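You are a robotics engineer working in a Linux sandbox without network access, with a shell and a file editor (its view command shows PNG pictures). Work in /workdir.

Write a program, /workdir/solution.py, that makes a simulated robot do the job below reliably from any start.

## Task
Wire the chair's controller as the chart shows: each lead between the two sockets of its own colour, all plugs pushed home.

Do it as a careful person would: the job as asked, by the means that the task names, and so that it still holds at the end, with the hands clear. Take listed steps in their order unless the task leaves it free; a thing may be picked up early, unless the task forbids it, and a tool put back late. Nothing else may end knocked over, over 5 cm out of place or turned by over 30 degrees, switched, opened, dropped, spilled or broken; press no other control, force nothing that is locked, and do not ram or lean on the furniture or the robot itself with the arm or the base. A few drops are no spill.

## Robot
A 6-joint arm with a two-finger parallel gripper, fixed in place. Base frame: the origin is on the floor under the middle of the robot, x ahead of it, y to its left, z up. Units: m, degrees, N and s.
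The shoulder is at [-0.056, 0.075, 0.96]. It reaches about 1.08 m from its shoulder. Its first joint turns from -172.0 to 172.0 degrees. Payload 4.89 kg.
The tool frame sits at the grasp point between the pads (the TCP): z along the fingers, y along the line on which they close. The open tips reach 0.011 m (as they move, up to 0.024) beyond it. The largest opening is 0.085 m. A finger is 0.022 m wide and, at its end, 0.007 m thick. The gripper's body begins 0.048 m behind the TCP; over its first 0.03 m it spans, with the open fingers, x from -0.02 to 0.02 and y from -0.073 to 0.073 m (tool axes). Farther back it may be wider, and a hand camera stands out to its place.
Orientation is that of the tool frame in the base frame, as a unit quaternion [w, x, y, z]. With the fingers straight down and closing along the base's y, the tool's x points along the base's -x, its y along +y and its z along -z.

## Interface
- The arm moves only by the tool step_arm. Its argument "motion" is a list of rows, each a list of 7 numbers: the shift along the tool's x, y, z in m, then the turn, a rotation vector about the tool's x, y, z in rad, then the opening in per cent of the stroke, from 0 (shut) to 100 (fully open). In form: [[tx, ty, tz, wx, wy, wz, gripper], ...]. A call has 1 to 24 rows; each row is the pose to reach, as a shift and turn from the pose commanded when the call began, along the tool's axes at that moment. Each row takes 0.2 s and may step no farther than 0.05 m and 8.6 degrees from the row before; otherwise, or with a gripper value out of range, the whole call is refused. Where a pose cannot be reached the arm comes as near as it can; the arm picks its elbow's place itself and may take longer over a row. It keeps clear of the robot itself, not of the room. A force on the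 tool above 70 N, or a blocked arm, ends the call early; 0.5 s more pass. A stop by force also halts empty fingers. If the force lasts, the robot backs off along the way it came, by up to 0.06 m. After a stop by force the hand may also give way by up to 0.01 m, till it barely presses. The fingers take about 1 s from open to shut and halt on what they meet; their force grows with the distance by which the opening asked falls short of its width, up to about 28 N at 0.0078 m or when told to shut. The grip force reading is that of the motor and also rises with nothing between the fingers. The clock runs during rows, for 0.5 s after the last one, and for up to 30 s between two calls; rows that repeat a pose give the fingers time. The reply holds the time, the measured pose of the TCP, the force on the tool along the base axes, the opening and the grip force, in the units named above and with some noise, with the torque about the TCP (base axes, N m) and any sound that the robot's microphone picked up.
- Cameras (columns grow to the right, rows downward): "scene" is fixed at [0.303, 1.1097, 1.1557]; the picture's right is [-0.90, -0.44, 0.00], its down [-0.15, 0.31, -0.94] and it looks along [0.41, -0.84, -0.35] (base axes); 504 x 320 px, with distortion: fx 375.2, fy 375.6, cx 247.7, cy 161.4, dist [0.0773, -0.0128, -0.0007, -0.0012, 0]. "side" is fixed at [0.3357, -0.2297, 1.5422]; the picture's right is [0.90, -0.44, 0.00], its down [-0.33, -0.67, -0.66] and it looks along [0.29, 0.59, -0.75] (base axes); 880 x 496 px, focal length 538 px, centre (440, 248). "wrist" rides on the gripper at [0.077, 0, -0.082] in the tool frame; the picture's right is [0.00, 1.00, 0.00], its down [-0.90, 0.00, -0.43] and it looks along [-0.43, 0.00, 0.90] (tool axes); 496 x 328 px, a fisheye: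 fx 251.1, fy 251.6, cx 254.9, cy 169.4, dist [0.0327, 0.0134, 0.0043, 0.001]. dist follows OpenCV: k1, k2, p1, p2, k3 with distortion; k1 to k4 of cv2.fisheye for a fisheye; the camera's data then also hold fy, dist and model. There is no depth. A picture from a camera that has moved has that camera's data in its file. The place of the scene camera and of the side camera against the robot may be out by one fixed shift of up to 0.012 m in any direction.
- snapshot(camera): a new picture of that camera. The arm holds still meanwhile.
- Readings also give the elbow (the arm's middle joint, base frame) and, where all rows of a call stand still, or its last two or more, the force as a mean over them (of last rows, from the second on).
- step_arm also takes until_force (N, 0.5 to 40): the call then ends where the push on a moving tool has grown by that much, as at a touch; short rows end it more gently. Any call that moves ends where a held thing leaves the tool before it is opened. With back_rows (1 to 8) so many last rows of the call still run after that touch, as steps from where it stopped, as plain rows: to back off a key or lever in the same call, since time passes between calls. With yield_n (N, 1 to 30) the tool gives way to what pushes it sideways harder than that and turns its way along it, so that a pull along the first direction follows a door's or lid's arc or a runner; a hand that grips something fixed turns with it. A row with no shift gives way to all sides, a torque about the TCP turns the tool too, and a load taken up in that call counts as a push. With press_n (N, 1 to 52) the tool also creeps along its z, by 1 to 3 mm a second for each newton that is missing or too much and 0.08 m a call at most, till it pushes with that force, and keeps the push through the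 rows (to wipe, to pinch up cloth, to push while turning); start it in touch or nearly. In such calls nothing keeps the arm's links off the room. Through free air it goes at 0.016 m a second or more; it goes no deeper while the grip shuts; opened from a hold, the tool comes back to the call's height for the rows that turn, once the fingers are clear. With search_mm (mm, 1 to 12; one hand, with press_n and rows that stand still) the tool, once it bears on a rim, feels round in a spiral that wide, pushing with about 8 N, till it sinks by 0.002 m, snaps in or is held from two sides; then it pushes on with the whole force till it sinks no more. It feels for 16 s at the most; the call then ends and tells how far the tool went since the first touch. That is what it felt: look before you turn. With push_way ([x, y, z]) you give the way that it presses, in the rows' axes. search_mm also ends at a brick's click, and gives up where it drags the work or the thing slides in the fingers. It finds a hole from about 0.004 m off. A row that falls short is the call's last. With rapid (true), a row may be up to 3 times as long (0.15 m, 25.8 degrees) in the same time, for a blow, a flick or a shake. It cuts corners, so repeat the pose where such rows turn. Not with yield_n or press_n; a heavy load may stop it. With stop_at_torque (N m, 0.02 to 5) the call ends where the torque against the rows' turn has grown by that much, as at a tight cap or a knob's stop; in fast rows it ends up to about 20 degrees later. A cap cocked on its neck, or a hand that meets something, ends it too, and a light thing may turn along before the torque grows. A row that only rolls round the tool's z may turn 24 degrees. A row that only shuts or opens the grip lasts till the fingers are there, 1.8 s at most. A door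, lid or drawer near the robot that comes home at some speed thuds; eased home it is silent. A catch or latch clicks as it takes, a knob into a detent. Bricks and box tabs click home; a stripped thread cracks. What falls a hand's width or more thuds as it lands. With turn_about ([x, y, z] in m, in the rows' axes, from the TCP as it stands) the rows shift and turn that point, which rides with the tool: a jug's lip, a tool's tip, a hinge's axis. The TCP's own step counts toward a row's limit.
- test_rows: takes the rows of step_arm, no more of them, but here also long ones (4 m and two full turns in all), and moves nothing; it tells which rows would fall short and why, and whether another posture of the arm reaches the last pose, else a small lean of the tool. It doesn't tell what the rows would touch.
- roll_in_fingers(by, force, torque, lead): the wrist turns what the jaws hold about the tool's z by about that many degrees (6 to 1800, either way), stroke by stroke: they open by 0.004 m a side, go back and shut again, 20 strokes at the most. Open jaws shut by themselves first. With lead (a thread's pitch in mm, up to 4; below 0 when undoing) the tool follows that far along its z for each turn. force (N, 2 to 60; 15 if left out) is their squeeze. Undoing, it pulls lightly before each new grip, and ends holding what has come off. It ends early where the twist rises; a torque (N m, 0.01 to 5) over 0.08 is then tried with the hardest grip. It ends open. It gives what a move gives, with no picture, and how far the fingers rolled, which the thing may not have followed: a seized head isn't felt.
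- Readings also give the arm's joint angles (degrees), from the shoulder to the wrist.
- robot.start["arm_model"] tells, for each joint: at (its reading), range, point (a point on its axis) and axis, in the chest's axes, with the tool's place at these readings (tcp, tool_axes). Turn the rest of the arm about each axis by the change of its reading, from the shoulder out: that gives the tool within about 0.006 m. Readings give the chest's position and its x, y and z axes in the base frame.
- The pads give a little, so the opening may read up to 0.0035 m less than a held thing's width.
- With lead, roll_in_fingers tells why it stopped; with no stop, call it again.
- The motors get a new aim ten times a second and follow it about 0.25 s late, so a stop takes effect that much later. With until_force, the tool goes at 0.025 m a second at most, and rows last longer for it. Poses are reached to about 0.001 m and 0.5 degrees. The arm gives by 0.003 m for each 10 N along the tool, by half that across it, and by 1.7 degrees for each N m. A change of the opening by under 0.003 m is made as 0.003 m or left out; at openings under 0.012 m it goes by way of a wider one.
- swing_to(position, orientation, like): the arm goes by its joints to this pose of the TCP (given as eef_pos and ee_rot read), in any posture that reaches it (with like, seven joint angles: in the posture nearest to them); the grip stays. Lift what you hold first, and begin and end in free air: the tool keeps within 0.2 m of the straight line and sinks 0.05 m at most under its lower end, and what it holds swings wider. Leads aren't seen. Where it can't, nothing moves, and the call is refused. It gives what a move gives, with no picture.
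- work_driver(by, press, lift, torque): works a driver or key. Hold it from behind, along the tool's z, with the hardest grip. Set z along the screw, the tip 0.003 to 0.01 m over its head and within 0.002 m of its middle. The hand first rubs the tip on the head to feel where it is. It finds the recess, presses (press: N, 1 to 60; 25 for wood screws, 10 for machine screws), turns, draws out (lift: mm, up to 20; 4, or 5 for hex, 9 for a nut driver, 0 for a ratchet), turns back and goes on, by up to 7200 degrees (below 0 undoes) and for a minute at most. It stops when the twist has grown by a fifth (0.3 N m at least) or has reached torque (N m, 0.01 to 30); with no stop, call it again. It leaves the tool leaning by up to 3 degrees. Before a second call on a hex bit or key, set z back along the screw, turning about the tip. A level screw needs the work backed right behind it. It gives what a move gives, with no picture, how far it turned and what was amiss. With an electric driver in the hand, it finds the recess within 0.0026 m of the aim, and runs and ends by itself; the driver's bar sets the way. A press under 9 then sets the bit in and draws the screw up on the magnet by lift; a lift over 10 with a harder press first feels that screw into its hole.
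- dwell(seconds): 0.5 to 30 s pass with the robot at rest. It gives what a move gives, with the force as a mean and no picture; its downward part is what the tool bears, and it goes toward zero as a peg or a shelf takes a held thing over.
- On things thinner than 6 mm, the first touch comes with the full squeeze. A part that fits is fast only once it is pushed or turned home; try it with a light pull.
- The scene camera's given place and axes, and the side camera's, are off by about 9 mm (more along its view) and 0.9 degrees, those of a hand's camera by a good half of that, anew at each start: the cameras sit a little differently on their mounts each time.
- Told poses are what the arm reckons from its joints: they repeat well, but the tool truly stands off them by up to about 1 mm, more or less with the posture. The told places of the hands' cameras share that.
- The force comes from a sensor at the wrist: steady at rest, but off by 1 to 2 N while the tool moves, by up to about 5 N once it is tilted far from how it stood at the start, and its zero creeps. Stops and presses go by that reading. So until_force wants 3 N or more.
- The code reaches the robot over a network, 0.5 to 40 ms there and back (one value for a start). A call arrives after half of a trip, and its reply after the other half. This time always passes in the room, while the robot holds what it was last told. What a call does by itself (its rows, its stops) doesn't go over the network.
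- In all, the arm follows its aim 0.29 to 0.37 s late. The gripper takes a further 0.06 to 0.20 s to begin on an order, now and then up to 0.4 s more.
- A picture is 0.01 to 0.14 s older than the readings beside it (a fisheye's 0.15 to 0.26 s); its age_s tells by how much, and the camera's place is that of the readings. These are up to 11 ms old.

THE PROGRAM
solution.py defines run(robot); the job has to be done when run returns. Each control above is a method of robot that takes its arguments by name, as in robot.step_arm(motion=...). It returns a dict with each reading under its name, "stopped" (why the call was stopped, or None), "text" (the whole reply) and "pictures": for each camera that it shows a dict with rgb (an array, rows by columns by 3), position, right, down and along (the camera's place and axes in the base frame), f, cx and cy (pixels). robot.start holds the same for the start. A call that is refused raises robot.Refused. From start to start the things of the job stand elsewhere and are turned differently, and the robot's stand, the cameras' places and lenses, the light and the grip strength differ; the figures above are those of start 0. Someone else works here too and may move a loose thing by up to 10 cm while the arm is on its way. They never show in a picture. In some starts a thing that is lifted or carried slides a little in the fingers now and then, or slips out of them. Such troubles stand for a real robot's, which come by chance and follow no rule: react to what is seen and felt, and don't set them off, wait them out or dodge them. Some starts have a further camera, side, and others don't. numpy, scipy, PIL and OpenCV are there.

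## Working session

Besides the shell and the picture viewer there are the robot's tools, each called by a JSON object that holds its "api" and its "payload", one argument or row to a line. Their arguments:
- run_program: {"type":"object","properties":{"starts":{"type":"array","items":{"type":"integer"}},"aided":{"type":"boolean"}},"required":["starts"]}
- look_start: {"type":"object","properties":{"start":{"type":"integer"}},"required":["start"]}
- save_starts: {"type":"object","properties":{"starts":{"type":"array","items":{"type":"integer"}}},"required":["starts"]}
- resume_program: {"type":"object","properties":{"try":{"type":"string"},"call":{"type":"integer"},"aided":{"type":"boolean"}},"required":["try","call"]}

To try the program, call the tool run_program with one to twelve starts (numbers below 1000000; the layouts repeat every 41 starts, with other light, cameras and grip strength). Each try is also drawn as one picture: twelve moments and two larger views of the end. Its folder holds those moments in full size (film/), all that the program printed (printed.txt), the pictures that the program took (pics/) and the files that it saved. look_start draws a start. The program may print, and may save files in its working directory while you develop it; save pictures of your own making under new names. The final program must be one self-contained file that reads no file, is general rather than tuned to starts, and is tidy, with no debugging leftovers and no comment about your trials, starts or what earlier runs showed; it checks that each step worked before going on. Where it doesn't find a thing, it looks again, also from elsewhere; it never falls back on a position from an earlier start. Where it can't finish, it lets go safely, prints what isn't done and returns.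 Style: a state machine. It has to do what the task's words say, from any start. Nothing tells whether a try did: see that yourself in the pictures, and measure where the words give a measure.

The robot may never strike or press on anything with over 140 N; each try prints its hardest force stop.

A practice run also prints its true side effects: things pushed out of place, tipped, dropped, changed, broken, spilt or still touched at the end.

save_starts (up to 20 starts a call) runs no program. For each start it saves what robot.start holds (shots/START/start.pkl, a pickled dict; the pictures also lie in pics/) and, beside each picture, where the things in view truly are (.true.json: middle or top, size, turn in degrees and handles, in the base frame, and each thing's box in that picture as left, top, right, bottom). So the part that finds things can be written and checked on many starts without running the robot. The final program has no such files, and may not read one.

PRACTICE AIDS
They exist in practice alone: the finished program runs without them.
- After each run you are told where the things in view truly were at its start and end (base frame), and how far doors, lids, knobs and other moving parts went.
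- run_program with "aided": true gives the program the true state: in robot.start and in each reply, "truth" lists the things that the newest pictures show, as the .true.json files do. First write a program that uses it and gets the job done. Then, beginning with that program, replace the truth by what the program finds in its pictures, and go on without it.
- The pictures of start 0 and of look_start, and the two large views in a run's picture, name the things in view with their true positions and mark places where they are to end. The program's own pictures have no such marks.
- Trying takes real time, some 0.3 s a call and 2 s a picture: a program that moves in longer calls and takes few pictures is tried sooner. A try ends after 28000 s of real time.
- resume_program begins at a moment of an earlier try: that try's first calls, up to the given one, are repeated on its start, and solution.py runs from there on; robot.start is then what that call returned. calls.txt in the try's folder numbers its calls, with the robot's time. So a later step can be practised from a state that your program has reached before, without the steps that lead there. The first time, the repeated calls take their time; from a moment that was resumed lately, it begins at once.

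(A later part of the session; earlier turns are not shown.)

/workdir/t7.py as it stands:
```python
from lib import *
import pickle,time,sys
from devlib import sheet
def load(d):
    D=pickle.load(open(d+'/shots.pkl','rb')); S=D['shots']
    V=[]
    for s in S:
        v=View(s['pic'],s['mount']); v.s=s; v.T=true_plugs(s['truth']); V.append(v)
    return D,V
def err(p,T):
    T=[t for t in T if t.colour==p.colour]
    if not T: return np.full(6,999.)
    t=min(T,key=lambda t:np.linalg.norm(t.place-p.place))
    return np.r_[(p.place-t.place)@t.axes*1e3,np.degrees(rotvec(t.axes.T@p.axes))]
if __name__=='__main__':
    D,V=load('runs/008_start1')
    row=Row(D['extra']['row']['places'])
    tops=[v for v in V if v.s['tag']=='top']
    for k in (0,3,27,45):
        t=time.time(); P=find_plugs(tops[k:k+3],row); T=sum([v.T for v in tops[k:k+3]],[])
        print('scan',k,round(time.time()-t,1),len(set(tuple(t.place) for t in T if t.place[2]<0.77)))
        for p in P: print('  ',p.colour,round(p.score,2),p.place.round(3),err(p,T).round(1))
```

{"api": "run_program", "payload": {
  "starts": [62,103,220],
  "aided": true
}}

```text
start 62: the program ran to its end; ended at 644 s after 440 calls; force stops 0; side effects: none; picture: runs/037_start62/film.png
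truly, at the start (base frame, m): red lead middle [0.625, 0.505, 0.745]; red plug middle [0.71, 0.408, 0.747], turned -118.0 degrees; red plug middle [0.759, 0.5, 0.747], turned -118.0 degrees; blue lead middle [0.498, 0.56, 0.742]; blue plug middle [0.603, 0.479, 0.747], turned -105.0 degrees; blue plug middle [0.629, 0.58, 0.747], turned -105.0 degrees; yellow lead middle [0.619, 0.303, 0.743]; yellow plug middle [0.75, 0.328, 0.747], turned -102.0 degrees; yellow plug middle [0.727, 0.226, 0.747], turned -102.0 degrees; green lead middle [0.604, 0.147, 0.743]; green plug middle [0.732, 0.182, 0.747], turned -98.0 degrees; green plug middle [0.718, 0.079, 0.747], turned -95.0 degrees; white lead middle [0.552, 0.054, 0.745]; white plug middle [0.666, 0.125, 0.747], turned -82.0 degrees; white plug middle [0.68, 0.02, 0.747], turned -82.0 degrees
truly, at the end (base frame, m): red lead middle [0.682, 0.434, 0.762]; red plug middle [0.8, 0.384, 0.782], turned -90.0 degrees; red plug middle [0.8, 0.495, 0.782], turned -90.0 degrees; blue lead middle [0.704, 0.489, 0.771]; blue plug middle [0.8, 0.342, 0.782], turned -90.0 degrees; blue plug middle [0.8, 0.635, 0.782], turned -90.0 degrees; yellow lead middle [0.681, 0.199, 0.76]; yellow plug middle [0.8, 0.258, 0.782], turned -90.0 degrees; yellow plug middle [0.8, 0.135, 0.782], turned -90.0 degrees; green lead middle [0.697, 0.172, 0.764]; green plug middle [0.8, 0.3, 0.782], turned -90.0 degrees; green plug middle [0.8, 0.042, 0.782], turned -91.0 degrees; white lead middle [0.697, 0.083, 0.766]; white plug middle [0.8, 0.216, 0.782], turned -89.0 degrees; white plug middle [0.8, -0.05, 0.782], turned -90.0 degrees; limit switch middle [1.006, 0.802, 0.753], turned -90.0 degrees
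A white plug lay awkwardly and had to be moved by its cord.
A green plug lay awkwardly and had to be moved by its cord.
A blue plug lay awkwardly and had to be moved by its cord.
All leads are wired.
3 644

start 103: the program ran to its end; ended at 629 s after 430 calls; force stops 0; side effects: none; picture: runs/037_start103/film.png
truly, at the start (base frame, m): red lead middle [0.625, 0.506, 0.745]; red plug middle [0.71, 0.409, 0.747], turned -118.0 degrees; red plug middle [0.759, 0.5, 0.747], turned -118.0 degrees; blue lead middle [0.498, 0.561, 0.742]; blue plug middle [0.602, 0.479, 0.747], turned -105.0 degrees; blue plug middle [0.629, 0.58, 0.747], turned -105.0 degrees; yellow lead middle [0.619, 0.303, 0.743]; yellow plug middle [0.749, 0.328, 0.747], turned -102.0 degrees; yellow plug middle [0.727, 0.226, 0.747], turned -102.0 degrees; green lead middle [0.604, 0.147, 0.743]; green plug middle [0.732, 0.183, 0.747], turned -98.0 degrees; green plug middle [0.718, 0.08, 0.747], turned -95.0 degrees; white lead middle [0.552, 0.054, 0.745]; white plug middle [0.666, 0.125, 0.747], turned -82.0 degrees; white plug middle [0.68, 0.02, 0.747], turned -82.0 degrees
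truly, at the end (base frame, m): red lead middle [0.682, 0.434, 0.761]; red plug middle [0.8, 0.385, 0.782], turned -90.0 degrees; red plug middle [0.8, 0.496, 0.782], turned -90.0 degrees; blue lead middle [0.704, 0.489, 0.771]; blue plug middle [0.8, 0.343, 0.782], turned -90.0 degrees; blue plug middle [0.8, 0.635, 0.782], turned -89.0 degrees; yellow lead middle [0.681, 0.199, 0.76]; yellow plug middle [0.8, 0.258, 0.782], turned -90.0 degrees; yellow plug middle [0.8, 0.135, 0.782], turned -90.0 degrees; green lead middle [0.697, 0.172, 0.764]; green plug middle [0.8, 0.3, 0.782], turned -90.0 degrees; green plug middle [0.8, 0.042, 0.782], turned -90.0 degrees; white lead middle [0.697, 0.084, 0.766]; white plug middle [0.8, 0.216, 0.782], turned -90.0 degrees; white plug middle [0.8, -0.05, 0.782], turned -91.0 degrees
A white plug lay awkwardly and had to be moved by its cord.
A green plug lay awkwardly and had to be moved by its cord.
A blue plug lay awkwardly and had to be moved by its cord.
All leads are wired.
3 629

start 220: the program ran to its end; ended at 2590 s after 1946 calls; force stops 1, the hardest at 70 N; side effects: none; picture: runs/037_start220/film.png
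truly, at the start (base frame, m): red lead middle [0.536, 0.362, 0.743]; red plug middle [0.653, 0.299, 0.747], turned -95.0 degrees; red plug middle [0.662, 0.403, 0.747], turned -95.0 degrees; blue lead middle [0.572, 0.512, 0.743]; blue plug middle [0.687, 0.446, 0.747], turned -97.0 degrees; blue plug middle [0.7, 0.549, 0.747], turned -97.0 degrees; yellow lead middle [0.609, 0.192, 0.745]; yellow plug middle [0.713, 0.277, 0.747], turned -66.0 degrees; yellow plug middle [0.736, 0.187, 0.747], turned -73.0 degrees; green lead middle [0.632, 0.092, 0.743]; green plug middle [0.762, 0.089, 0.747], turned -115.0 degrees; green plug middle [0.723, -0.005, 0.747], turned -112.0 degrees; white lead middle [0.515, 0.003, 0.743]; white plug middle [0.638, 0.054, 0.747], turned -88.0 degrees; white plug middle [0.635, -0.051, 0.747], turned -92.0 degrees
truly, at the end (base frame, m): red lead middle [0.68, 0.338, 0.761]; red plug middle [0.8, 0.284, 0.782], turned -90.0 degrees; red plug middle [0.8, 0.395, 0.782], turned -90.0 degrees; blue lead middle [0.704, 0.389, 0.771]; blue plug middle [0.8, 0.243, 0.782], turned -90.0 degrees; blue plug middle [0.8, 0.535, 0.782], turned -90.0 degrees; yellow lead middle [0.679, 0.095, 0.764]; yellow plug middle [0.8, 0.158, 0.782], turned -89.0 degrees; yellow plug middle [0.798, 0.036, 0.783], turned -94.0 degrees; green lead middle [0.671, 0.018, 0.752]; green plug middle [0.774, 0.121, 0.747], turned -73.0 degrees; green plug middle [0.8, -0.058, 0.782], turned -90.0 degrees; white lead middle [0.696, -0.016, 0.767]; white plug middle [0.8, 0.116, 0.782], turned -89.0 degrees; white plug middle [0.8, -0.149, 0.782], turned -91.0 degrees; wiring chart middle [1.084, 0.133, 0.873], turned -93.0 degrees
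loose.
A yellow plug is not home.
A green plug lay awkwardly and had to be moved by its cord.
A green plug lay awkwardly and had to be moved by its cord.
A green plug lay awkwardly and had to be moved by its cord.
A yellow plug may have come loose.
A green plug lay awkwardly and had to be moved by its cord.
A green plug lay awkwardly and had to be moved by its cord.
A green plug lay awkwardly and had to be moved by its cord.
A yellow plug may have come loose.
A yellow plug is not home.
A green plug lay awkwardly and had to be moved by its cord.
A green plug lay awkwardly and had to be moved by its cord.
A yellow plug may have come loose.
A yellow plug is not home.
A green plug lay awkwardly and had to be moved by its cord.
A green plug lay awkwardly and had to be moved by its cord.
A green plug lay awkwardly and had to be moved by its cord.
A green plug lay awkwardly and had to be moved by its cord.
A green plug lay awkwardly and had to be moved by its cord.
A green plug lay awkwardly and had to be moved by its cord.
A yellow plug may have come loose.
A yellow plug is not home.
A green plug lay awkwardly and had to be moved by its cord.
A green plug lay awkwardly and had to be moved by its cord.
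A green plug lay awkwardly and had to be moved by its cord.
A green plug lay awkwardly and had to be moved by its cord.
A yellow plug may have come loose.
A yellow plug is not home.
A green plug lay awkwardly and had to be moved by its cord.
A green plug lay awkwardly and had to be moved by its cord.
A green plug lay awkwardly and had to be moved by its cord.
A yellow plug may have come loose.
A yellow plug is not home.
A green plug lay awkwardly and had to be moved by its cord.
A yellow plug may have come loose.
A green plug lay awkwardly and had to be moved by its cord.
A green plug lay awkwardly and had to be moved by its cord.
A yellow plug may have come loose.
A yellow plug is not home.
A green plug lay awkwardly and had to be moved by its cord.
A yellow plug may have come loose.
A yellow plug is not home.
A green plug lay awkwardly and had to be moved by its cord.
A green plug lay awkwardly and had to be moved by its cord.
A yellow plug may have come loose.
A yellow plug is not home.
A green plug lay awkwardly and had to be moved by its cord.
A green plug lay awkwardly and had to be moved by its cord.
A green plug lay awkwardly and had to be moved by its cord.
A yellow plug may have come loose.
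Not done: no plug is surely home in these sockets: yellow, green
```

```bash
cd /workdir; grep -n '# chosen\|# pull\|# way out\|FAIL\|# grasp\|hover (\|hover None\|pop\|STATE follow\|end of cord\|look [0-9]* \(hover\|cord\)' runs/037_start220/log.txt | sed "s/  # //; s/'//g; s/  */ /g; s/\(\.[0-9]\{3\}\)[0-9]*/\1/g" | cut -c1-150 | sed -n '1,400p' | grep -n '' | awk -F: '{ $1=""; print }' | sed -n '20,100p'; cat t20.py
```

```text
 297 grasp (np.float64(0.0), {cant  0, slant  0.0, along  -0.005, lean  20, yaw  0, roll  0, low  0.0, high  0.0})
 345 chosen red ([0.667 0.405 0.746], 19) to [0.811 0.395 0.781]
 349  look 56 hover call 188
 350 hover (0.89, [0.667 0.405 0.746], roll, 0, err [ 0.2 0. -0.6][-0.2 -0. -0.6])
 351 grasp (np.float64(0.0), {cant  0, slant  0.0, along  -0.005, lean  20, yaw  0, roll  0, low  0.0, high  0.0})
 411 chosen green ([ 0.723 -0.005 0.746], -23) to [ 0.811 -0.057 0.781]
 415  look 66 hover call 223
 416 hover (0.98, [ 0.723 -0.005 0.746 ], roll, 0, err [ 0.7 0.1 -1. ][-0.4 0.1 -0.7])
 417 grasp (np.float64(0.0), {cant  0, slant  0.0, along  -0.005, lean  20, yaw  0, roll  0, low  0.0, high  0.0})
 464 chosen green ([0.766 0.090 0.746], -6) to [0.810 0.200 0.781]
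 468  look 74 hover call 253
 469 hover (0.73, [0.767 0.090 0.746], roll, 1, err [ 1.2 1. -0.9][ 0.6 -0.7 0.1])
 470 grasp (np.float64(5.1), {cant  0, slant  0.0, along  -0.013, lean  20, yaw  0, roll  0, low  0.0, high  1.75})
 473 pull 1.420 {k  14, lean  10, back  0, z  0.002, cords  0.0, between  0.0}
 474 way out [-0.059 0.020 0. 0. ] 7.893
 480  look 75 cord call 258
 491 FAIL hoist green
 540 chosen green ([0.759 0.124 0.746], 23) to [0.810 0.200 0.781]
 544  look 92 hover call 301
 545 hover (0.77, [0.76 0.125 0.746], roll, 0, err [ 1.1 0.1 -0.9][ 0.2 -0.2 0.7])
 546 grasp (np.float64(5.4), {cant  0, slant  0.0, along  -0.013, lean  20, yaw  0, roll  0, low  0.3, high  1.92})
 549 pull 0.813 {k  13, lean  10, back  0, z  0.002, cords  0.0, between  0.0}
 550 way out [-0.107 -0.024 0. 0. ] 5.231
 556  look 93 cord call 306
 565 FAIL hoist green
 614 chosen green ([0.760 0.120 0.746], 17) to [0.810 0.200 0.781]
 618  look 109 hover call 347
 619 hover (0.74, [0.756 0.122 0.747], roll, 79, err [-2.9 3.1 0.8][79.1 8.1 1.9])
 620 grasp (np.float64(4.7), {cant  0, slant  0.0, along  -0.009, lean  20, yaw  0, roll  0, low  0.04, high  2.02})
 623 pull 2.129 {k  12, lean  10, back  0, z  0.002, cords  0.08, between  0.041}
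 624 way out [-0.107 -0.023 0. 0. ] 3.808
 630  look 110 cord call 352
 639 FAIL hoist green
 652 FAIL check_all yellow
 657 FAIL inspect yellow
 690 chosen blue ([0.688 0.446 0.746], -7) to [0.810 0.242 0.781]
 694  look 121 hover call 391
 695 hover (0.96, [0.688 0.446 0.746], roll, 0, err [ 1.3 0.6 -0.8][ 0.1 -0.4 -0.2])
 696 grasp (np.float64(0.0), {cant  0, slant  0.0, along  -0.005, lean  20, yaw  0, roll  0, low  0.0, high  0.0})
 741 chosen blue ([0.705 0.544 0.746], 61) to [0.810 0.535 0.781]
 745  look 129 hover call 420
 746 hover (0.97, [0.705 0.545 0.746], roll, 0, err [ 0.9 0.3 -0.9][-0. -0.6 -0.3])
 747 grasp (np.float64(0.0), {cant  0, slant  0.0, along  -0.005, lean  20, yaw  0, roll  0, low  0.0, high  0.0})
 794 chosen green ([0.762 0.116 0.746], 17) to [0.810 0.200 0.781]
 798  look 137 hover call 452
 799 hover (0.67, [0.762 0.118 0.746], roll, 0, err [ 1.2 1. -0.8][ 0.2 -0.6 1.3])
 800 grasp (np.float64(4.9), {cant  0, slant  0.0, along  -0.009, lean  26, yaw  0, roll  0, low  0.0, high  2.22})
 803 pull 1.576 {k  15, lean  10, back  0, z  0.002, cords  0.0, between  0.0}
 804 way out [-0.106 -0.029 0. 0. ] 3.168
 810  look 138 cord call 457
 819 FAIL hoist green
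 866 chosen green ([0.760 0.121 0.746], 20) to [0.810 0.200 0.781]
 870  look 154 hover call 498
 871 hover (0.66, [0.760 0.122 0.746], roll, 0, err [ 1.6 -0. -0.8][ 0. -0.4 0.9])
 872 grasp (np.float64(5.0), {cant  0, slant  0.0, along  -0.009, lean  20, yaw  0, roll  0, low  0.1, high  2.02})
 875 pull 1.025 {k  14, lean  10, back  0, z  0.002, cords  0.02, between  0.0}
 876 way out [-0.106 -0.028 0. 0. ] 2.940
 882  look 155 cord call 503
 891 FAIL hoist green
 904 FAIL check_all yellow
 922 chosen green ([0.760 0.123 0.746], 20) to [0.810 0.200 0.781]
 926  look 165 hover call 532
 927 hover (0.65, [0.760 0.123 0.746], roll, 0, err [ 1. -0.4 -0.8][ 0. -0.4 0.8])
 928 grasp (np.float64(4.71), {cant  0, slant  0.0, along  -0.009, lean  20, yaw  0, roll  0, low  0.07, high  2.04})
 931 pull 0.583 {k  15, lean  10, back  0, z  0.002, cords  0.0, between  0.0}
 932 way out [-0.105 -0.031 0. 0. ] 2.694
 938  look 166 cord call 537
 947 FAIL hoist green
 994 chosen green ([0.759 0.125 0.746], 23) to [0.810 0.200 0.781]
 998  look 182 hover call 578
 999 hover (0.74, [0.760 0.126 0.746], roll, -1, err [ 2. 0.3 -0.9][-0.6 -1. 0.2])
 1000 grasp (np.float64(5.4), {cant  0, slant  0.0, along  -0.013, lean  20, yaw  0, roll  0, low  0.22, high  1.95})
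 1003 pull 1.580 {k  15, lean  10, back  0, z  0.002, cords  0.0, between  0.0}
 1004 way out [-0.105 -0.030 0. 0. ] 2.638
 1010  look 183 cord call 583
 1019 FAIL hoist green
 1032 FAIL check_all yellow
 1037 FAIL inspect yellow
 1068 chosen green ([0.760 0.124 0.746], 22) to [0.810 0.200 0.781]
 1072  look 194 hover call 622
 1073 hover (0.72, [0.760 0.124 0.746], roll, 0, err [ 1. 0.6 -0.9][-0.2 -0.4 0.6])
# t20.py DIR look look ... : sheet of whole pictures
from t7 import *
D=pickle.load(open(sys.argv[1]+'/shots.pkl','rb')); S=D['shots']
ims=[]
for k in sys.argv[2:]:
    im=np.array(S[int(k)]['pic']['rgb']).copy(); cv2.putText(im,'%s %s'%(k,S[int(k)]['tag']),(3,14),0,0.5,(255,255,0),1); ims.append(im)
sheet(ims,'tmp/a.png',3,scale=1)
```

```bash
cd /workdir && python3 t20.py runs/037_start220 66 74 75 92 93 109 137 138 139; sed -n '474,491p;550,565p' runs/037_start220/log.txt | cut -c1-210
```

```text
  # way out [-0.0591  0.0209  0.      0.    ] 7.8937
    mv 254 t 387.5 [0.6642, 0.0902, 0.8226] err [-0.   0.1 -0.1] [0.1 0.2 0.2] F [ 0.5  0.7 -0.3] w 0.0159  
    mv 255 t 389. [0.6642, 0.0901, 0.8199] err [-0.   0.   0.3] [ 0.2 -0.2 -0.2] F [0.8 0.7 0.3] w 0.0159  
    mv 256 t 392.1 [0.6637, 0.0898, 0.7657] err [-0.5 -0.3  1.1] [ 0.1 -0.   0.3] F [-0.5 -0.5  3.8] w 0.0159 {'until_force': 5} 
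  # short [-0.5067 -0.2573  1.1472]
    mv 257 t 394. [0.6636, 0.0897, 0.7657] err [-0.1 -0.1  0. ] [-0.1 -0.  -0. ] F [-0.8 -0.   4.7] w 0.004  
    look 75 cord call 258
    mv 259 t 396.2 [0.6609, 0.0942, 0.7988] err [ 0.2  0.3 -1.4] [-0.1  0.  -0.2] F [0.2 0.5 0.1] w 0.004 {'until_force': 4.5} 
    mv 260 t 398.3 [0.6581, 0.0978, 0.8347] err [ 0.3 -0.3  0. ] [0.1 0.2 0.1] F [ 0.1  0.  -0.9] w 0.004 {'until_force': 4.5} 
    look 76 hoist call 261
    mv 262 t 400.1 [0.6346, 0.1066, 0.8342] err [ 0.4  0.1 -0.5] [0.1 0.2 0.2] F [ 0.3 -0.5 -0.7] w 0.004 {'until_force': 4.5} 
    look 77 hoist call 263
    mv 264 t 402.3 [0.62, 0.1087, 0.802] err [ 0.1 -0.1  0.4] [-0.3 -0.3 -0.4] F [0.2 0.1 0. ] w 0.004 {'until_force': 4.5} 
    mv 265 t 404.5 [0.6092, 0.1109, 0.7745] err [ 4.  -0.1  5.5] [-0.   2.2 -0.2] F [ 3.   0.4 -0.1] w 0.004 {'until_force': 4.5} ["stopped in row 3: the force on the tool changed by as much as was asked; the c
    mv 266 t 407.6 [0.6623, 0.0905, 0.7674] err [-1.9  0.4 -0.2] [-0.6  0.3  0.2] F [-0.2  1.1 -0.5] w 0.004 {'until_force': 4.5} 
    mv 267 t 409.1 [0.6622, 0.0905, 0.7674] err [-0.1  0.   0. ] [0. 0. 0.] F [ 0.1  1.2 -0.5] w 0.0159  
    mv 268 t 410.8 [0.6624, 0.0893, 0.8174] err [ 0.2 -1.2  0. ] [0. 0. 0.] F [ 1.   0.6 -0.9] w 0.0159  
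  # FAIL hoist green
  # way out [-0.1073 -0.0242  0.      0.    ] 5.2317
    mv 302 t 447.5 [0.6681, 0.092, 0.8271] err [0.7 0.1 0.2] [-0.2 -0.1  0.1] F [ 0.9  0.2 -0.1] w 0.0159  
    mv 303 t 449. [0.667, 0.0918, 0.8192] err [-0.4 -0.1 -0.4] [ 0.3  0.1 -0. ] F [0.6 0.4 0.6] w 0.0159  
    mv 304 t 452.1 [0.6675, 0.0917, 0.7656] err [ 0.1 -0.2  1. ] [-0.2 -0.1  0.1] F [0.2 0.6 3. ] w 0.0159 {'until_force': 5} 
  # short [ 0.1005 -0.193   1.0472]
    mv 305 t 453.8 [0.6672, 0.0922, 0.7655] err [-0.3  0.5 -0.1] [0.1 0.1 0. ] F [-0.1  1.8  3.3] w 0.004  
    look 93 cord call 306
    mv 307 t 456. [0.657, 0.0887, 0.7992] err [ 0.2 -1.  -0.9] [ 0.1 -0.2  0. ] F [ 0.2  0.1 -0.8] w 0.004 {'until_force': 4.5} 
    mv 308 t 458.2 [0.6464, 0.0874, 0.8349] err [0.  0.2 0.2] [0.1 0.  0.2] F [ 0.6  0.  -0.5] w 0.004 {'until_force': 4.5} 
    look 94 hoist call 309
    mv 310 t 460.4 [0.6203, 0.0816, 0.8342] err [16.8  4.1 -0.5] [-0.2 -0.1  0. ] F [ 2.1 -0.1 -0.5] w 0.004 {'until_force': 4.5} ["stopped in row 2: the force on the tool changed by as much as was asked; the c
    mv 311 t 462.7 [0.6435, 0.0868, 0.8013] err [-0.3  0.1  0.4] [-0.1  0.1 -0. ] F [0.1 0.7 0.3] w 0.004 {'until_force': 4.5} 
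    mv 312 t 465.1 [0.6672, 0.0919, 0.7675] err [-0.2  0.  -0.1] [ 0.3 -0.1 -0. ] F [ 0.1 -0.1  0.3] w 0.004 {'until_force': 4.5} 
    mv 313 t 467. [0.6672, 0.0919, 0.7675] err [0. 0. 0.] [-0.1  0.5  0. ] F [0.2 0.2 0.3] w 0.0159  
    mv 314 t 468.7 [0.6672, 0.092, 0.8173] err [ 0.   0.1 -0.2] [0. 0. 0.] F [ 0.3  0.5 -0.7] w 0.0159  
  # FAIL hoist green
```

View /workdir/tmp/a.png

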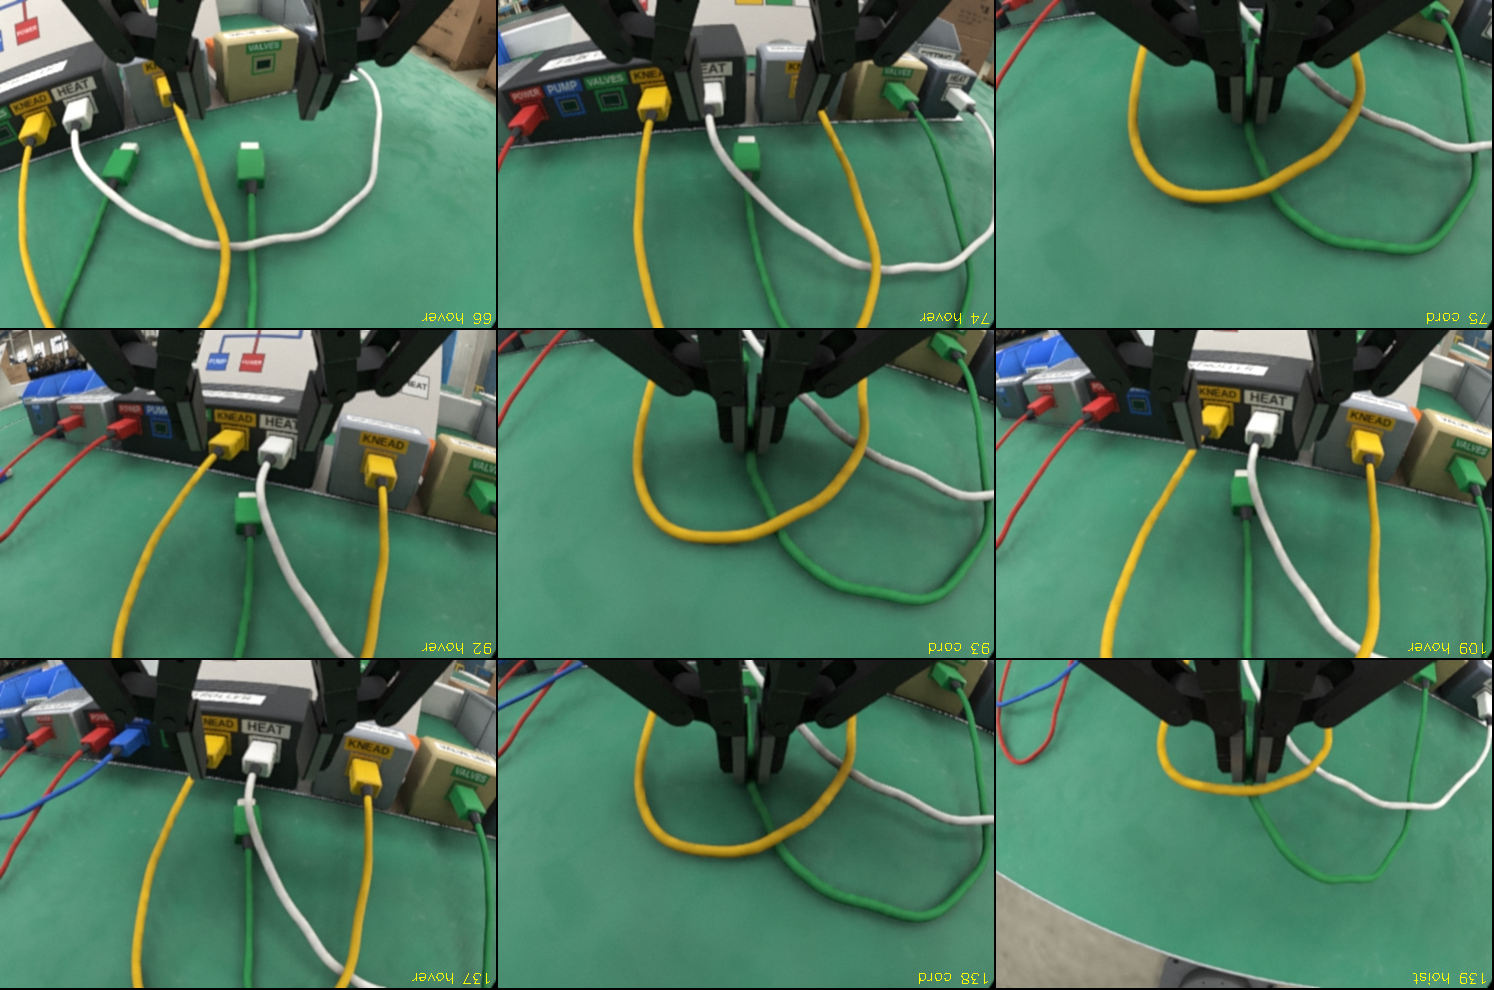

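```bash
cd /workdir && grep -n -B7 -A3 'above 70\|force on the tool was\|too high\|70 N' runs/037_start220/log.txt | cut -c1-260 | head -30; cat mkres.py; grep -n 'STATE scan' -A1 runs/037_start220/log.txt | grep -o 'mv [0-9]* t [0-9.]*' | head -12 | tr '\n' ';'
```

```text
2837-    mv 1724 t 2297.9 [0.7861, 0.1588, 0.801] err [-0.1 -0.5  0.1] [-0.1  0.1 -0.2] F [ 0.6 -0.8 -0.4] w 0.02  
2838-STATE push 2297.9
2839-    mv 1725 t 2299.3 [0.7887, 0.1589, 0.8008] err [-9.1  0.1 -0.2] [-0.2  1.5 -0. ] F [-27.9  -5.3   2.9] w 0.02 {'until_force': 32} 
2840-  # push gap -1.3402 False [-27.9  -5.3   2.9]
2841-STATE release 2299.3
2842-    mv 1726 t 2300.6 [0.7885, 0.1589, 0.8005] err [ 3.9  0.  -0.3] [ 0.1 -0.6  0. ] F [-14.5  -3.9   2.2] w 0.02  
2843-    mv 1727 t 2302.9 [0.7885, 0.1589, 0.8006] err [0.  0.  0.1] [0.  0.1 0. ] F [ 0.8  0.8 -0.2] w 0.03  
2844:    mv 1728 t 2304.1 [0.7918, 0.1596, 0.8101] err [  3.3   0.7 -40.5] [ 0.1 -0.8  0. ] F [ 0.5  1.1 -0.6] w 0.03  ['stops so far: 1, the hardest at 70 N', 'stopped in row 3: the force on the tool passed its limit at 70 N (the readings are from after the s
2845-STATE inspect 2304.1
2846:    mv 1729 t 2305.2 [0.7921, 0.1597, 0.8504] err [ 0.3  0.1 -0.6] [0. 0. 0.] F [ 0.7  1.4 -1.2] w 0.05  ['stops so far: 1, the hardest at 70 N']
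2847:    mv 1730 t 2306.5 [0.7755, 0.1586, 0.8573] err [-0.2 -0.1  0.7] [-0.3  0.1 -0. ] F [ 0.7  0.8 -0.6] w 0.05  ['stops so far: 1, the hardest at 70 N']
2848-    look 571 seat call 1731
2849-  # seat yellow (0.68, 'gap', 0.5, -0.1, 'err [ 0.4  0.1 -0.4][-0.   0.5 -0.1]')
2850-STATE scan 2306.5
2851:    mv 1732 t 2307.6 [0.7755, 0.1587, 0.8663] err [ 0.   0.1 -0.6] [0. 0. 0.] F [ 0.8  1.2 -1. ] w 0.0853  ['stops so far: 1, the hardest at 70 N']
2852:    mv 1733 t 2310.1 [0.6862, -0.1079, 0.9503] err [ 0.2 -1.  -1.2] [ 0.5 -0.2  0.2] F [ 0.2  1.1 -0.2] w 0.0848  ['stops so far: 1, the hardest at 70 N']
2853-    look 572 top call 1734
2854:    mv 1735 t 2312.3 [0.6863, 0.0936, 0.9511] err [ 0.4  0.5 -0.4] [-0.   0.3  0.1] F [ 0.2  0.5 -0.2] w 0.0848  ['stops so far: 1, the hardest at 70 N']
2855-    look 573 top call 1736
2856:    mv 1737 t 2314.4 [0.6868, 0.2934, 0.9508] err [ 0.9  0.3 -0.7] [-0.1 -0.1 -0.4] F [ 0.4  0.3 -0.3] w 0.0848  ['stops so far: 1, the hardest at 70 N']
2857-    look 574 top call 1738
2858:    mv 1739 t 2316.7 [0.6852, 0.4929, 0.9517] err [-0.6 -0.2  0.2] [-0.1 -0.1  0.1] F [-0.1  0.5  0. ] w 0.0848  ['stops so far: 1, the hardest at 70 N']
2859-    look 575 top call 1740
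2860-  # found 1 of 1 []
2861-STATE choose 2316.7
2862-  # option green [0.7738 0.1242 0.7462] 18 22.4 {'cant': 0, 'slant': 0.0, 'along': -0.013, 'lean': 20, 'yaw': 0, 'roll': 10, 'low': 0.03, 'high': 2.59} err [ 0.8 -0.1 -0.8][ 0.   0.1 -0.7]
2863-  # chosen green ('[0.7738 0.1242 0.7462]', 18) to [0.8108 0.2006 0.7816]
2864-STATE approach 2316.7
2865:    mv 1741 t 2320. [0.744, 0.1099, 0.8646] err [ 0.3 -0.3 -1.1] [0.2 0.1 0.1] F [0.8 0.6 0.1] w 0.05  ['stops so far: 1, the hardest at 70 N']
2866:    mv 1742 t 2321.3 [0.7442, 0.1106, 0.8318] err [0.5 0.4 0.4] [ 0.1  0.2 -0. ] F [ 1.   0.6 -0.4] w 0.05  ['stops so far: 1, the hardest at 70 N']
# mkres.py RUN CALL [extra.py]: solution.py = lib + a Job that resumes after that call of that run, at scan
from t7 import *
d,call=sys.argv[1],int(sys.argv[2])
D=pickle.load(open('runs/'+d+'/shots.pkl','rb')); S=[s for s in D['shots'] if s['call']<=call+10]
T=[]
tops=[k for k,s in enumerate(S) if s['tag']=='top' and s['call']<=call+10][-4:]
T=sum([true_plugs(S[k]['truth']) for k in tops],[])
so=[(c,p.tolist(),bool(any(np.linalg.norm(t.place-p)<0.015 for t in T))) for c,p in D['extra']['row']['sockets']]
R=Reach(pickle.load(open('shots/1/start.pkl','rb')))
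print([(c,f) for c,p,f in so])
code='''

def _reach(self, start):
    self.__dict__.update(%r); self.base = np.array(self.base)
Reach.__init__ = _reach
class Resumed(Job):
    def survey(self):
        self.row = Row(np.array(%r))
        for c, p, f in %r:
            s = Socket(c, np.array(p)); s.filled = f; s.latched = int(f); self.row.sockets.append(s)
        self.arm.mount[:] = %r
        EXTRA['row'] = dict(places=self.row.places, sockets=[(s.colour, s.place) for s in self.row.sockets])
        return self.scan
Job = Resumed
'''%({k:np.asarray(v).tolist() for k,v in R.__dict__.items()},D['extra']['row']['places'].tolist(),so,S[-1]['mount'].tolist())
open('solution.py','w').write(open('lib.py').read()+code+(open(sys.argv[3]).read() if len(sys.argv)>3 else ''))
mv 21 t 27.7;mv 50 t 80.2;mv 82 t 131.7;mv 116 t 184.2;mv 148 t 232.9;mv 177 t 277.5;mv 212 t 327.4;mv 242 t 369.9;mv 290 t 430.6;mv 336 t 487.8;mv 380 t 550.6;mv 409 t 597.9;
```

```bash
cd /workdir && cat t10.py t7.py | head -70; for d in runs/02[0-2]_start* runs/026_start* runs/03[47]_start*; do n=$(grep -c 'STATE hoist' $d/log.txt); [ $n -gt 0 ] && echo -n "${d#runs/}($(( ${d##*start} % 41 ))):$n "; done
```

```text
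from t7 import *
def replay(d,only=None,show=6):
    D,V=load(d)
    row=Row(D['extra']['row']['places']); row.sockets=[Socket(c,p) for c,p in D['extra']['row']['sockets']]
    reach=Reach(pickle.load(open('shots/1/start.pkl','rb')))
    ims=[]; out=[]
    for k,v in enumerate(V):
        if v.s['tag']!='hover' or (only and k not in only): continue
        j=k
        while V[j-1].s['tag']=='top': j-=1
        T=sum([w.T for w in V[j:k]],[])
        for s in row.sockets: s.filled=any(np.linalg.norm(t.place-s.place)<0.015 for t in T)
        t0=time.time(); sc=Scene(row,reach,V[j:k])
        tip=v.s['place']+TIP_REACH*v.s['axes'][:,2]-0.06*UP
        p=min(sc.plugs,key=lambda t:np.linalg.norm(t.place-tip)); so=[s for s in row.sockets if s.colour==p.colour and not s.filled][-1]
        l0,h0=sc.cords_round(p,-0.005)
        f=locate_loose(p,v,sc.views,row)
        if f is None: continue
        sc.plugs[sc.plugs.index(p)]=f; sc.add(v)
        l,h=sc.cords_round(f,-0.005)
        out.append('%d %s %.2f/%.2f %.2f/%.2f'%(k,p.colour[0],l0,h0,l,h))
        if (h>0.1 or l>0.08 or only):
            c=sc.cord_grasp(f,0); t1=time.time(); sc.way_out(f,c); print(k,LOG[-1],round(time.time()-t1,1))
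            im=v.image.astype(np.uint8).copy(); P=trace_cord(f,sc.views,row)[0]
            for x in v.project(P): cv2.circle(im,tuple(x.round().astype(int).tolist()),1,(255,0,255),-1)
            if only: print(k,np.round((P[::2,2]-row.bench)*1e3),c and (round(c.cost,1),c.info))
            cv2.circle(im,tuple(v.project(P[c.info["k"]]).round().astype(int).tolist()),7,(0,255,255),1)
            im=cv2.getRectSubPix(im,(200,200),tuple(map(float,v.project(f.place)+[0,-40])))[::-1,::-1].copy()
            cv2.putText(im,out[-1],(2,12),0,0.42,(0,0,0),1); ims.append(im[::-1,::-1])
    print(d,' | '.join(out))
    return ims
if __name__=='__main__':
    ims=[]
    for a in sys.argv[1:]:
        d,*o=a.split(':'); ims+=replay('runs/'+d,[int(x) for x in o[0].split(',')] if o else None)
    if ims: sheet(ims,'tmp/a.png',7)
from lib import *
import pickle,time,sys
from devlib import sheet
def load(d):
    D=pickle.load(open(d+'/shots.pkl','rb')); S=D['shots']
    V=[]
    for s in S:
        v=View(s['pic'],s['mount']); v.s=s; v.T=true_plugs(s['truth']); V.append(v)
    return D,V
def err(p,T):
    T=[t for t in T if t.colour==p.colour]
    if not T: return np.full(6,999.)
    t=min(T,key=lambda t:np.linalg.norm(t.place-p.place))
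    return np.r_[(p.place-t.place)@t.axes*1e3,np.degrees(rotvec(t.axes.T@p.axes))]
if __name__=='__main__':
    D,V=load('runs/008_start1')
    row=Row(D['extra']['row']['places'])
    tops=[v for v in V if v.s['tag']=='top']
    for k in (0,3,27,45):
        t=time.time(); P=find_plugs(tops[k:k+3],row); T=sum([v.T for v in tops[k:k+3]],[])
        print('scan',k,round(time.time()-t,1),len(set(tuple(t.place) for t in T if t.place[2]<0.77)))
        for p in P: print('  ',p.colour,round(p.score,2),p.place.round(3),err(p,T).round(1))
020_start47(6):1 020_start49(8):2 021_start55(14):2 021_start59(18):2 021_start60(19):2 021_start86(4):2 022_start87(5):2 022_start88(6):1 022_start90(8):2 022_start91(9):1 022_start96(14):1 026_start131(8):1 026_start135(12):1 026_start137(14):1 026_start138(15):6 026_start139(16):1 026_start140(17):1 037_start103(21):3 037_start220(15):37 037_start62(21):3 
```

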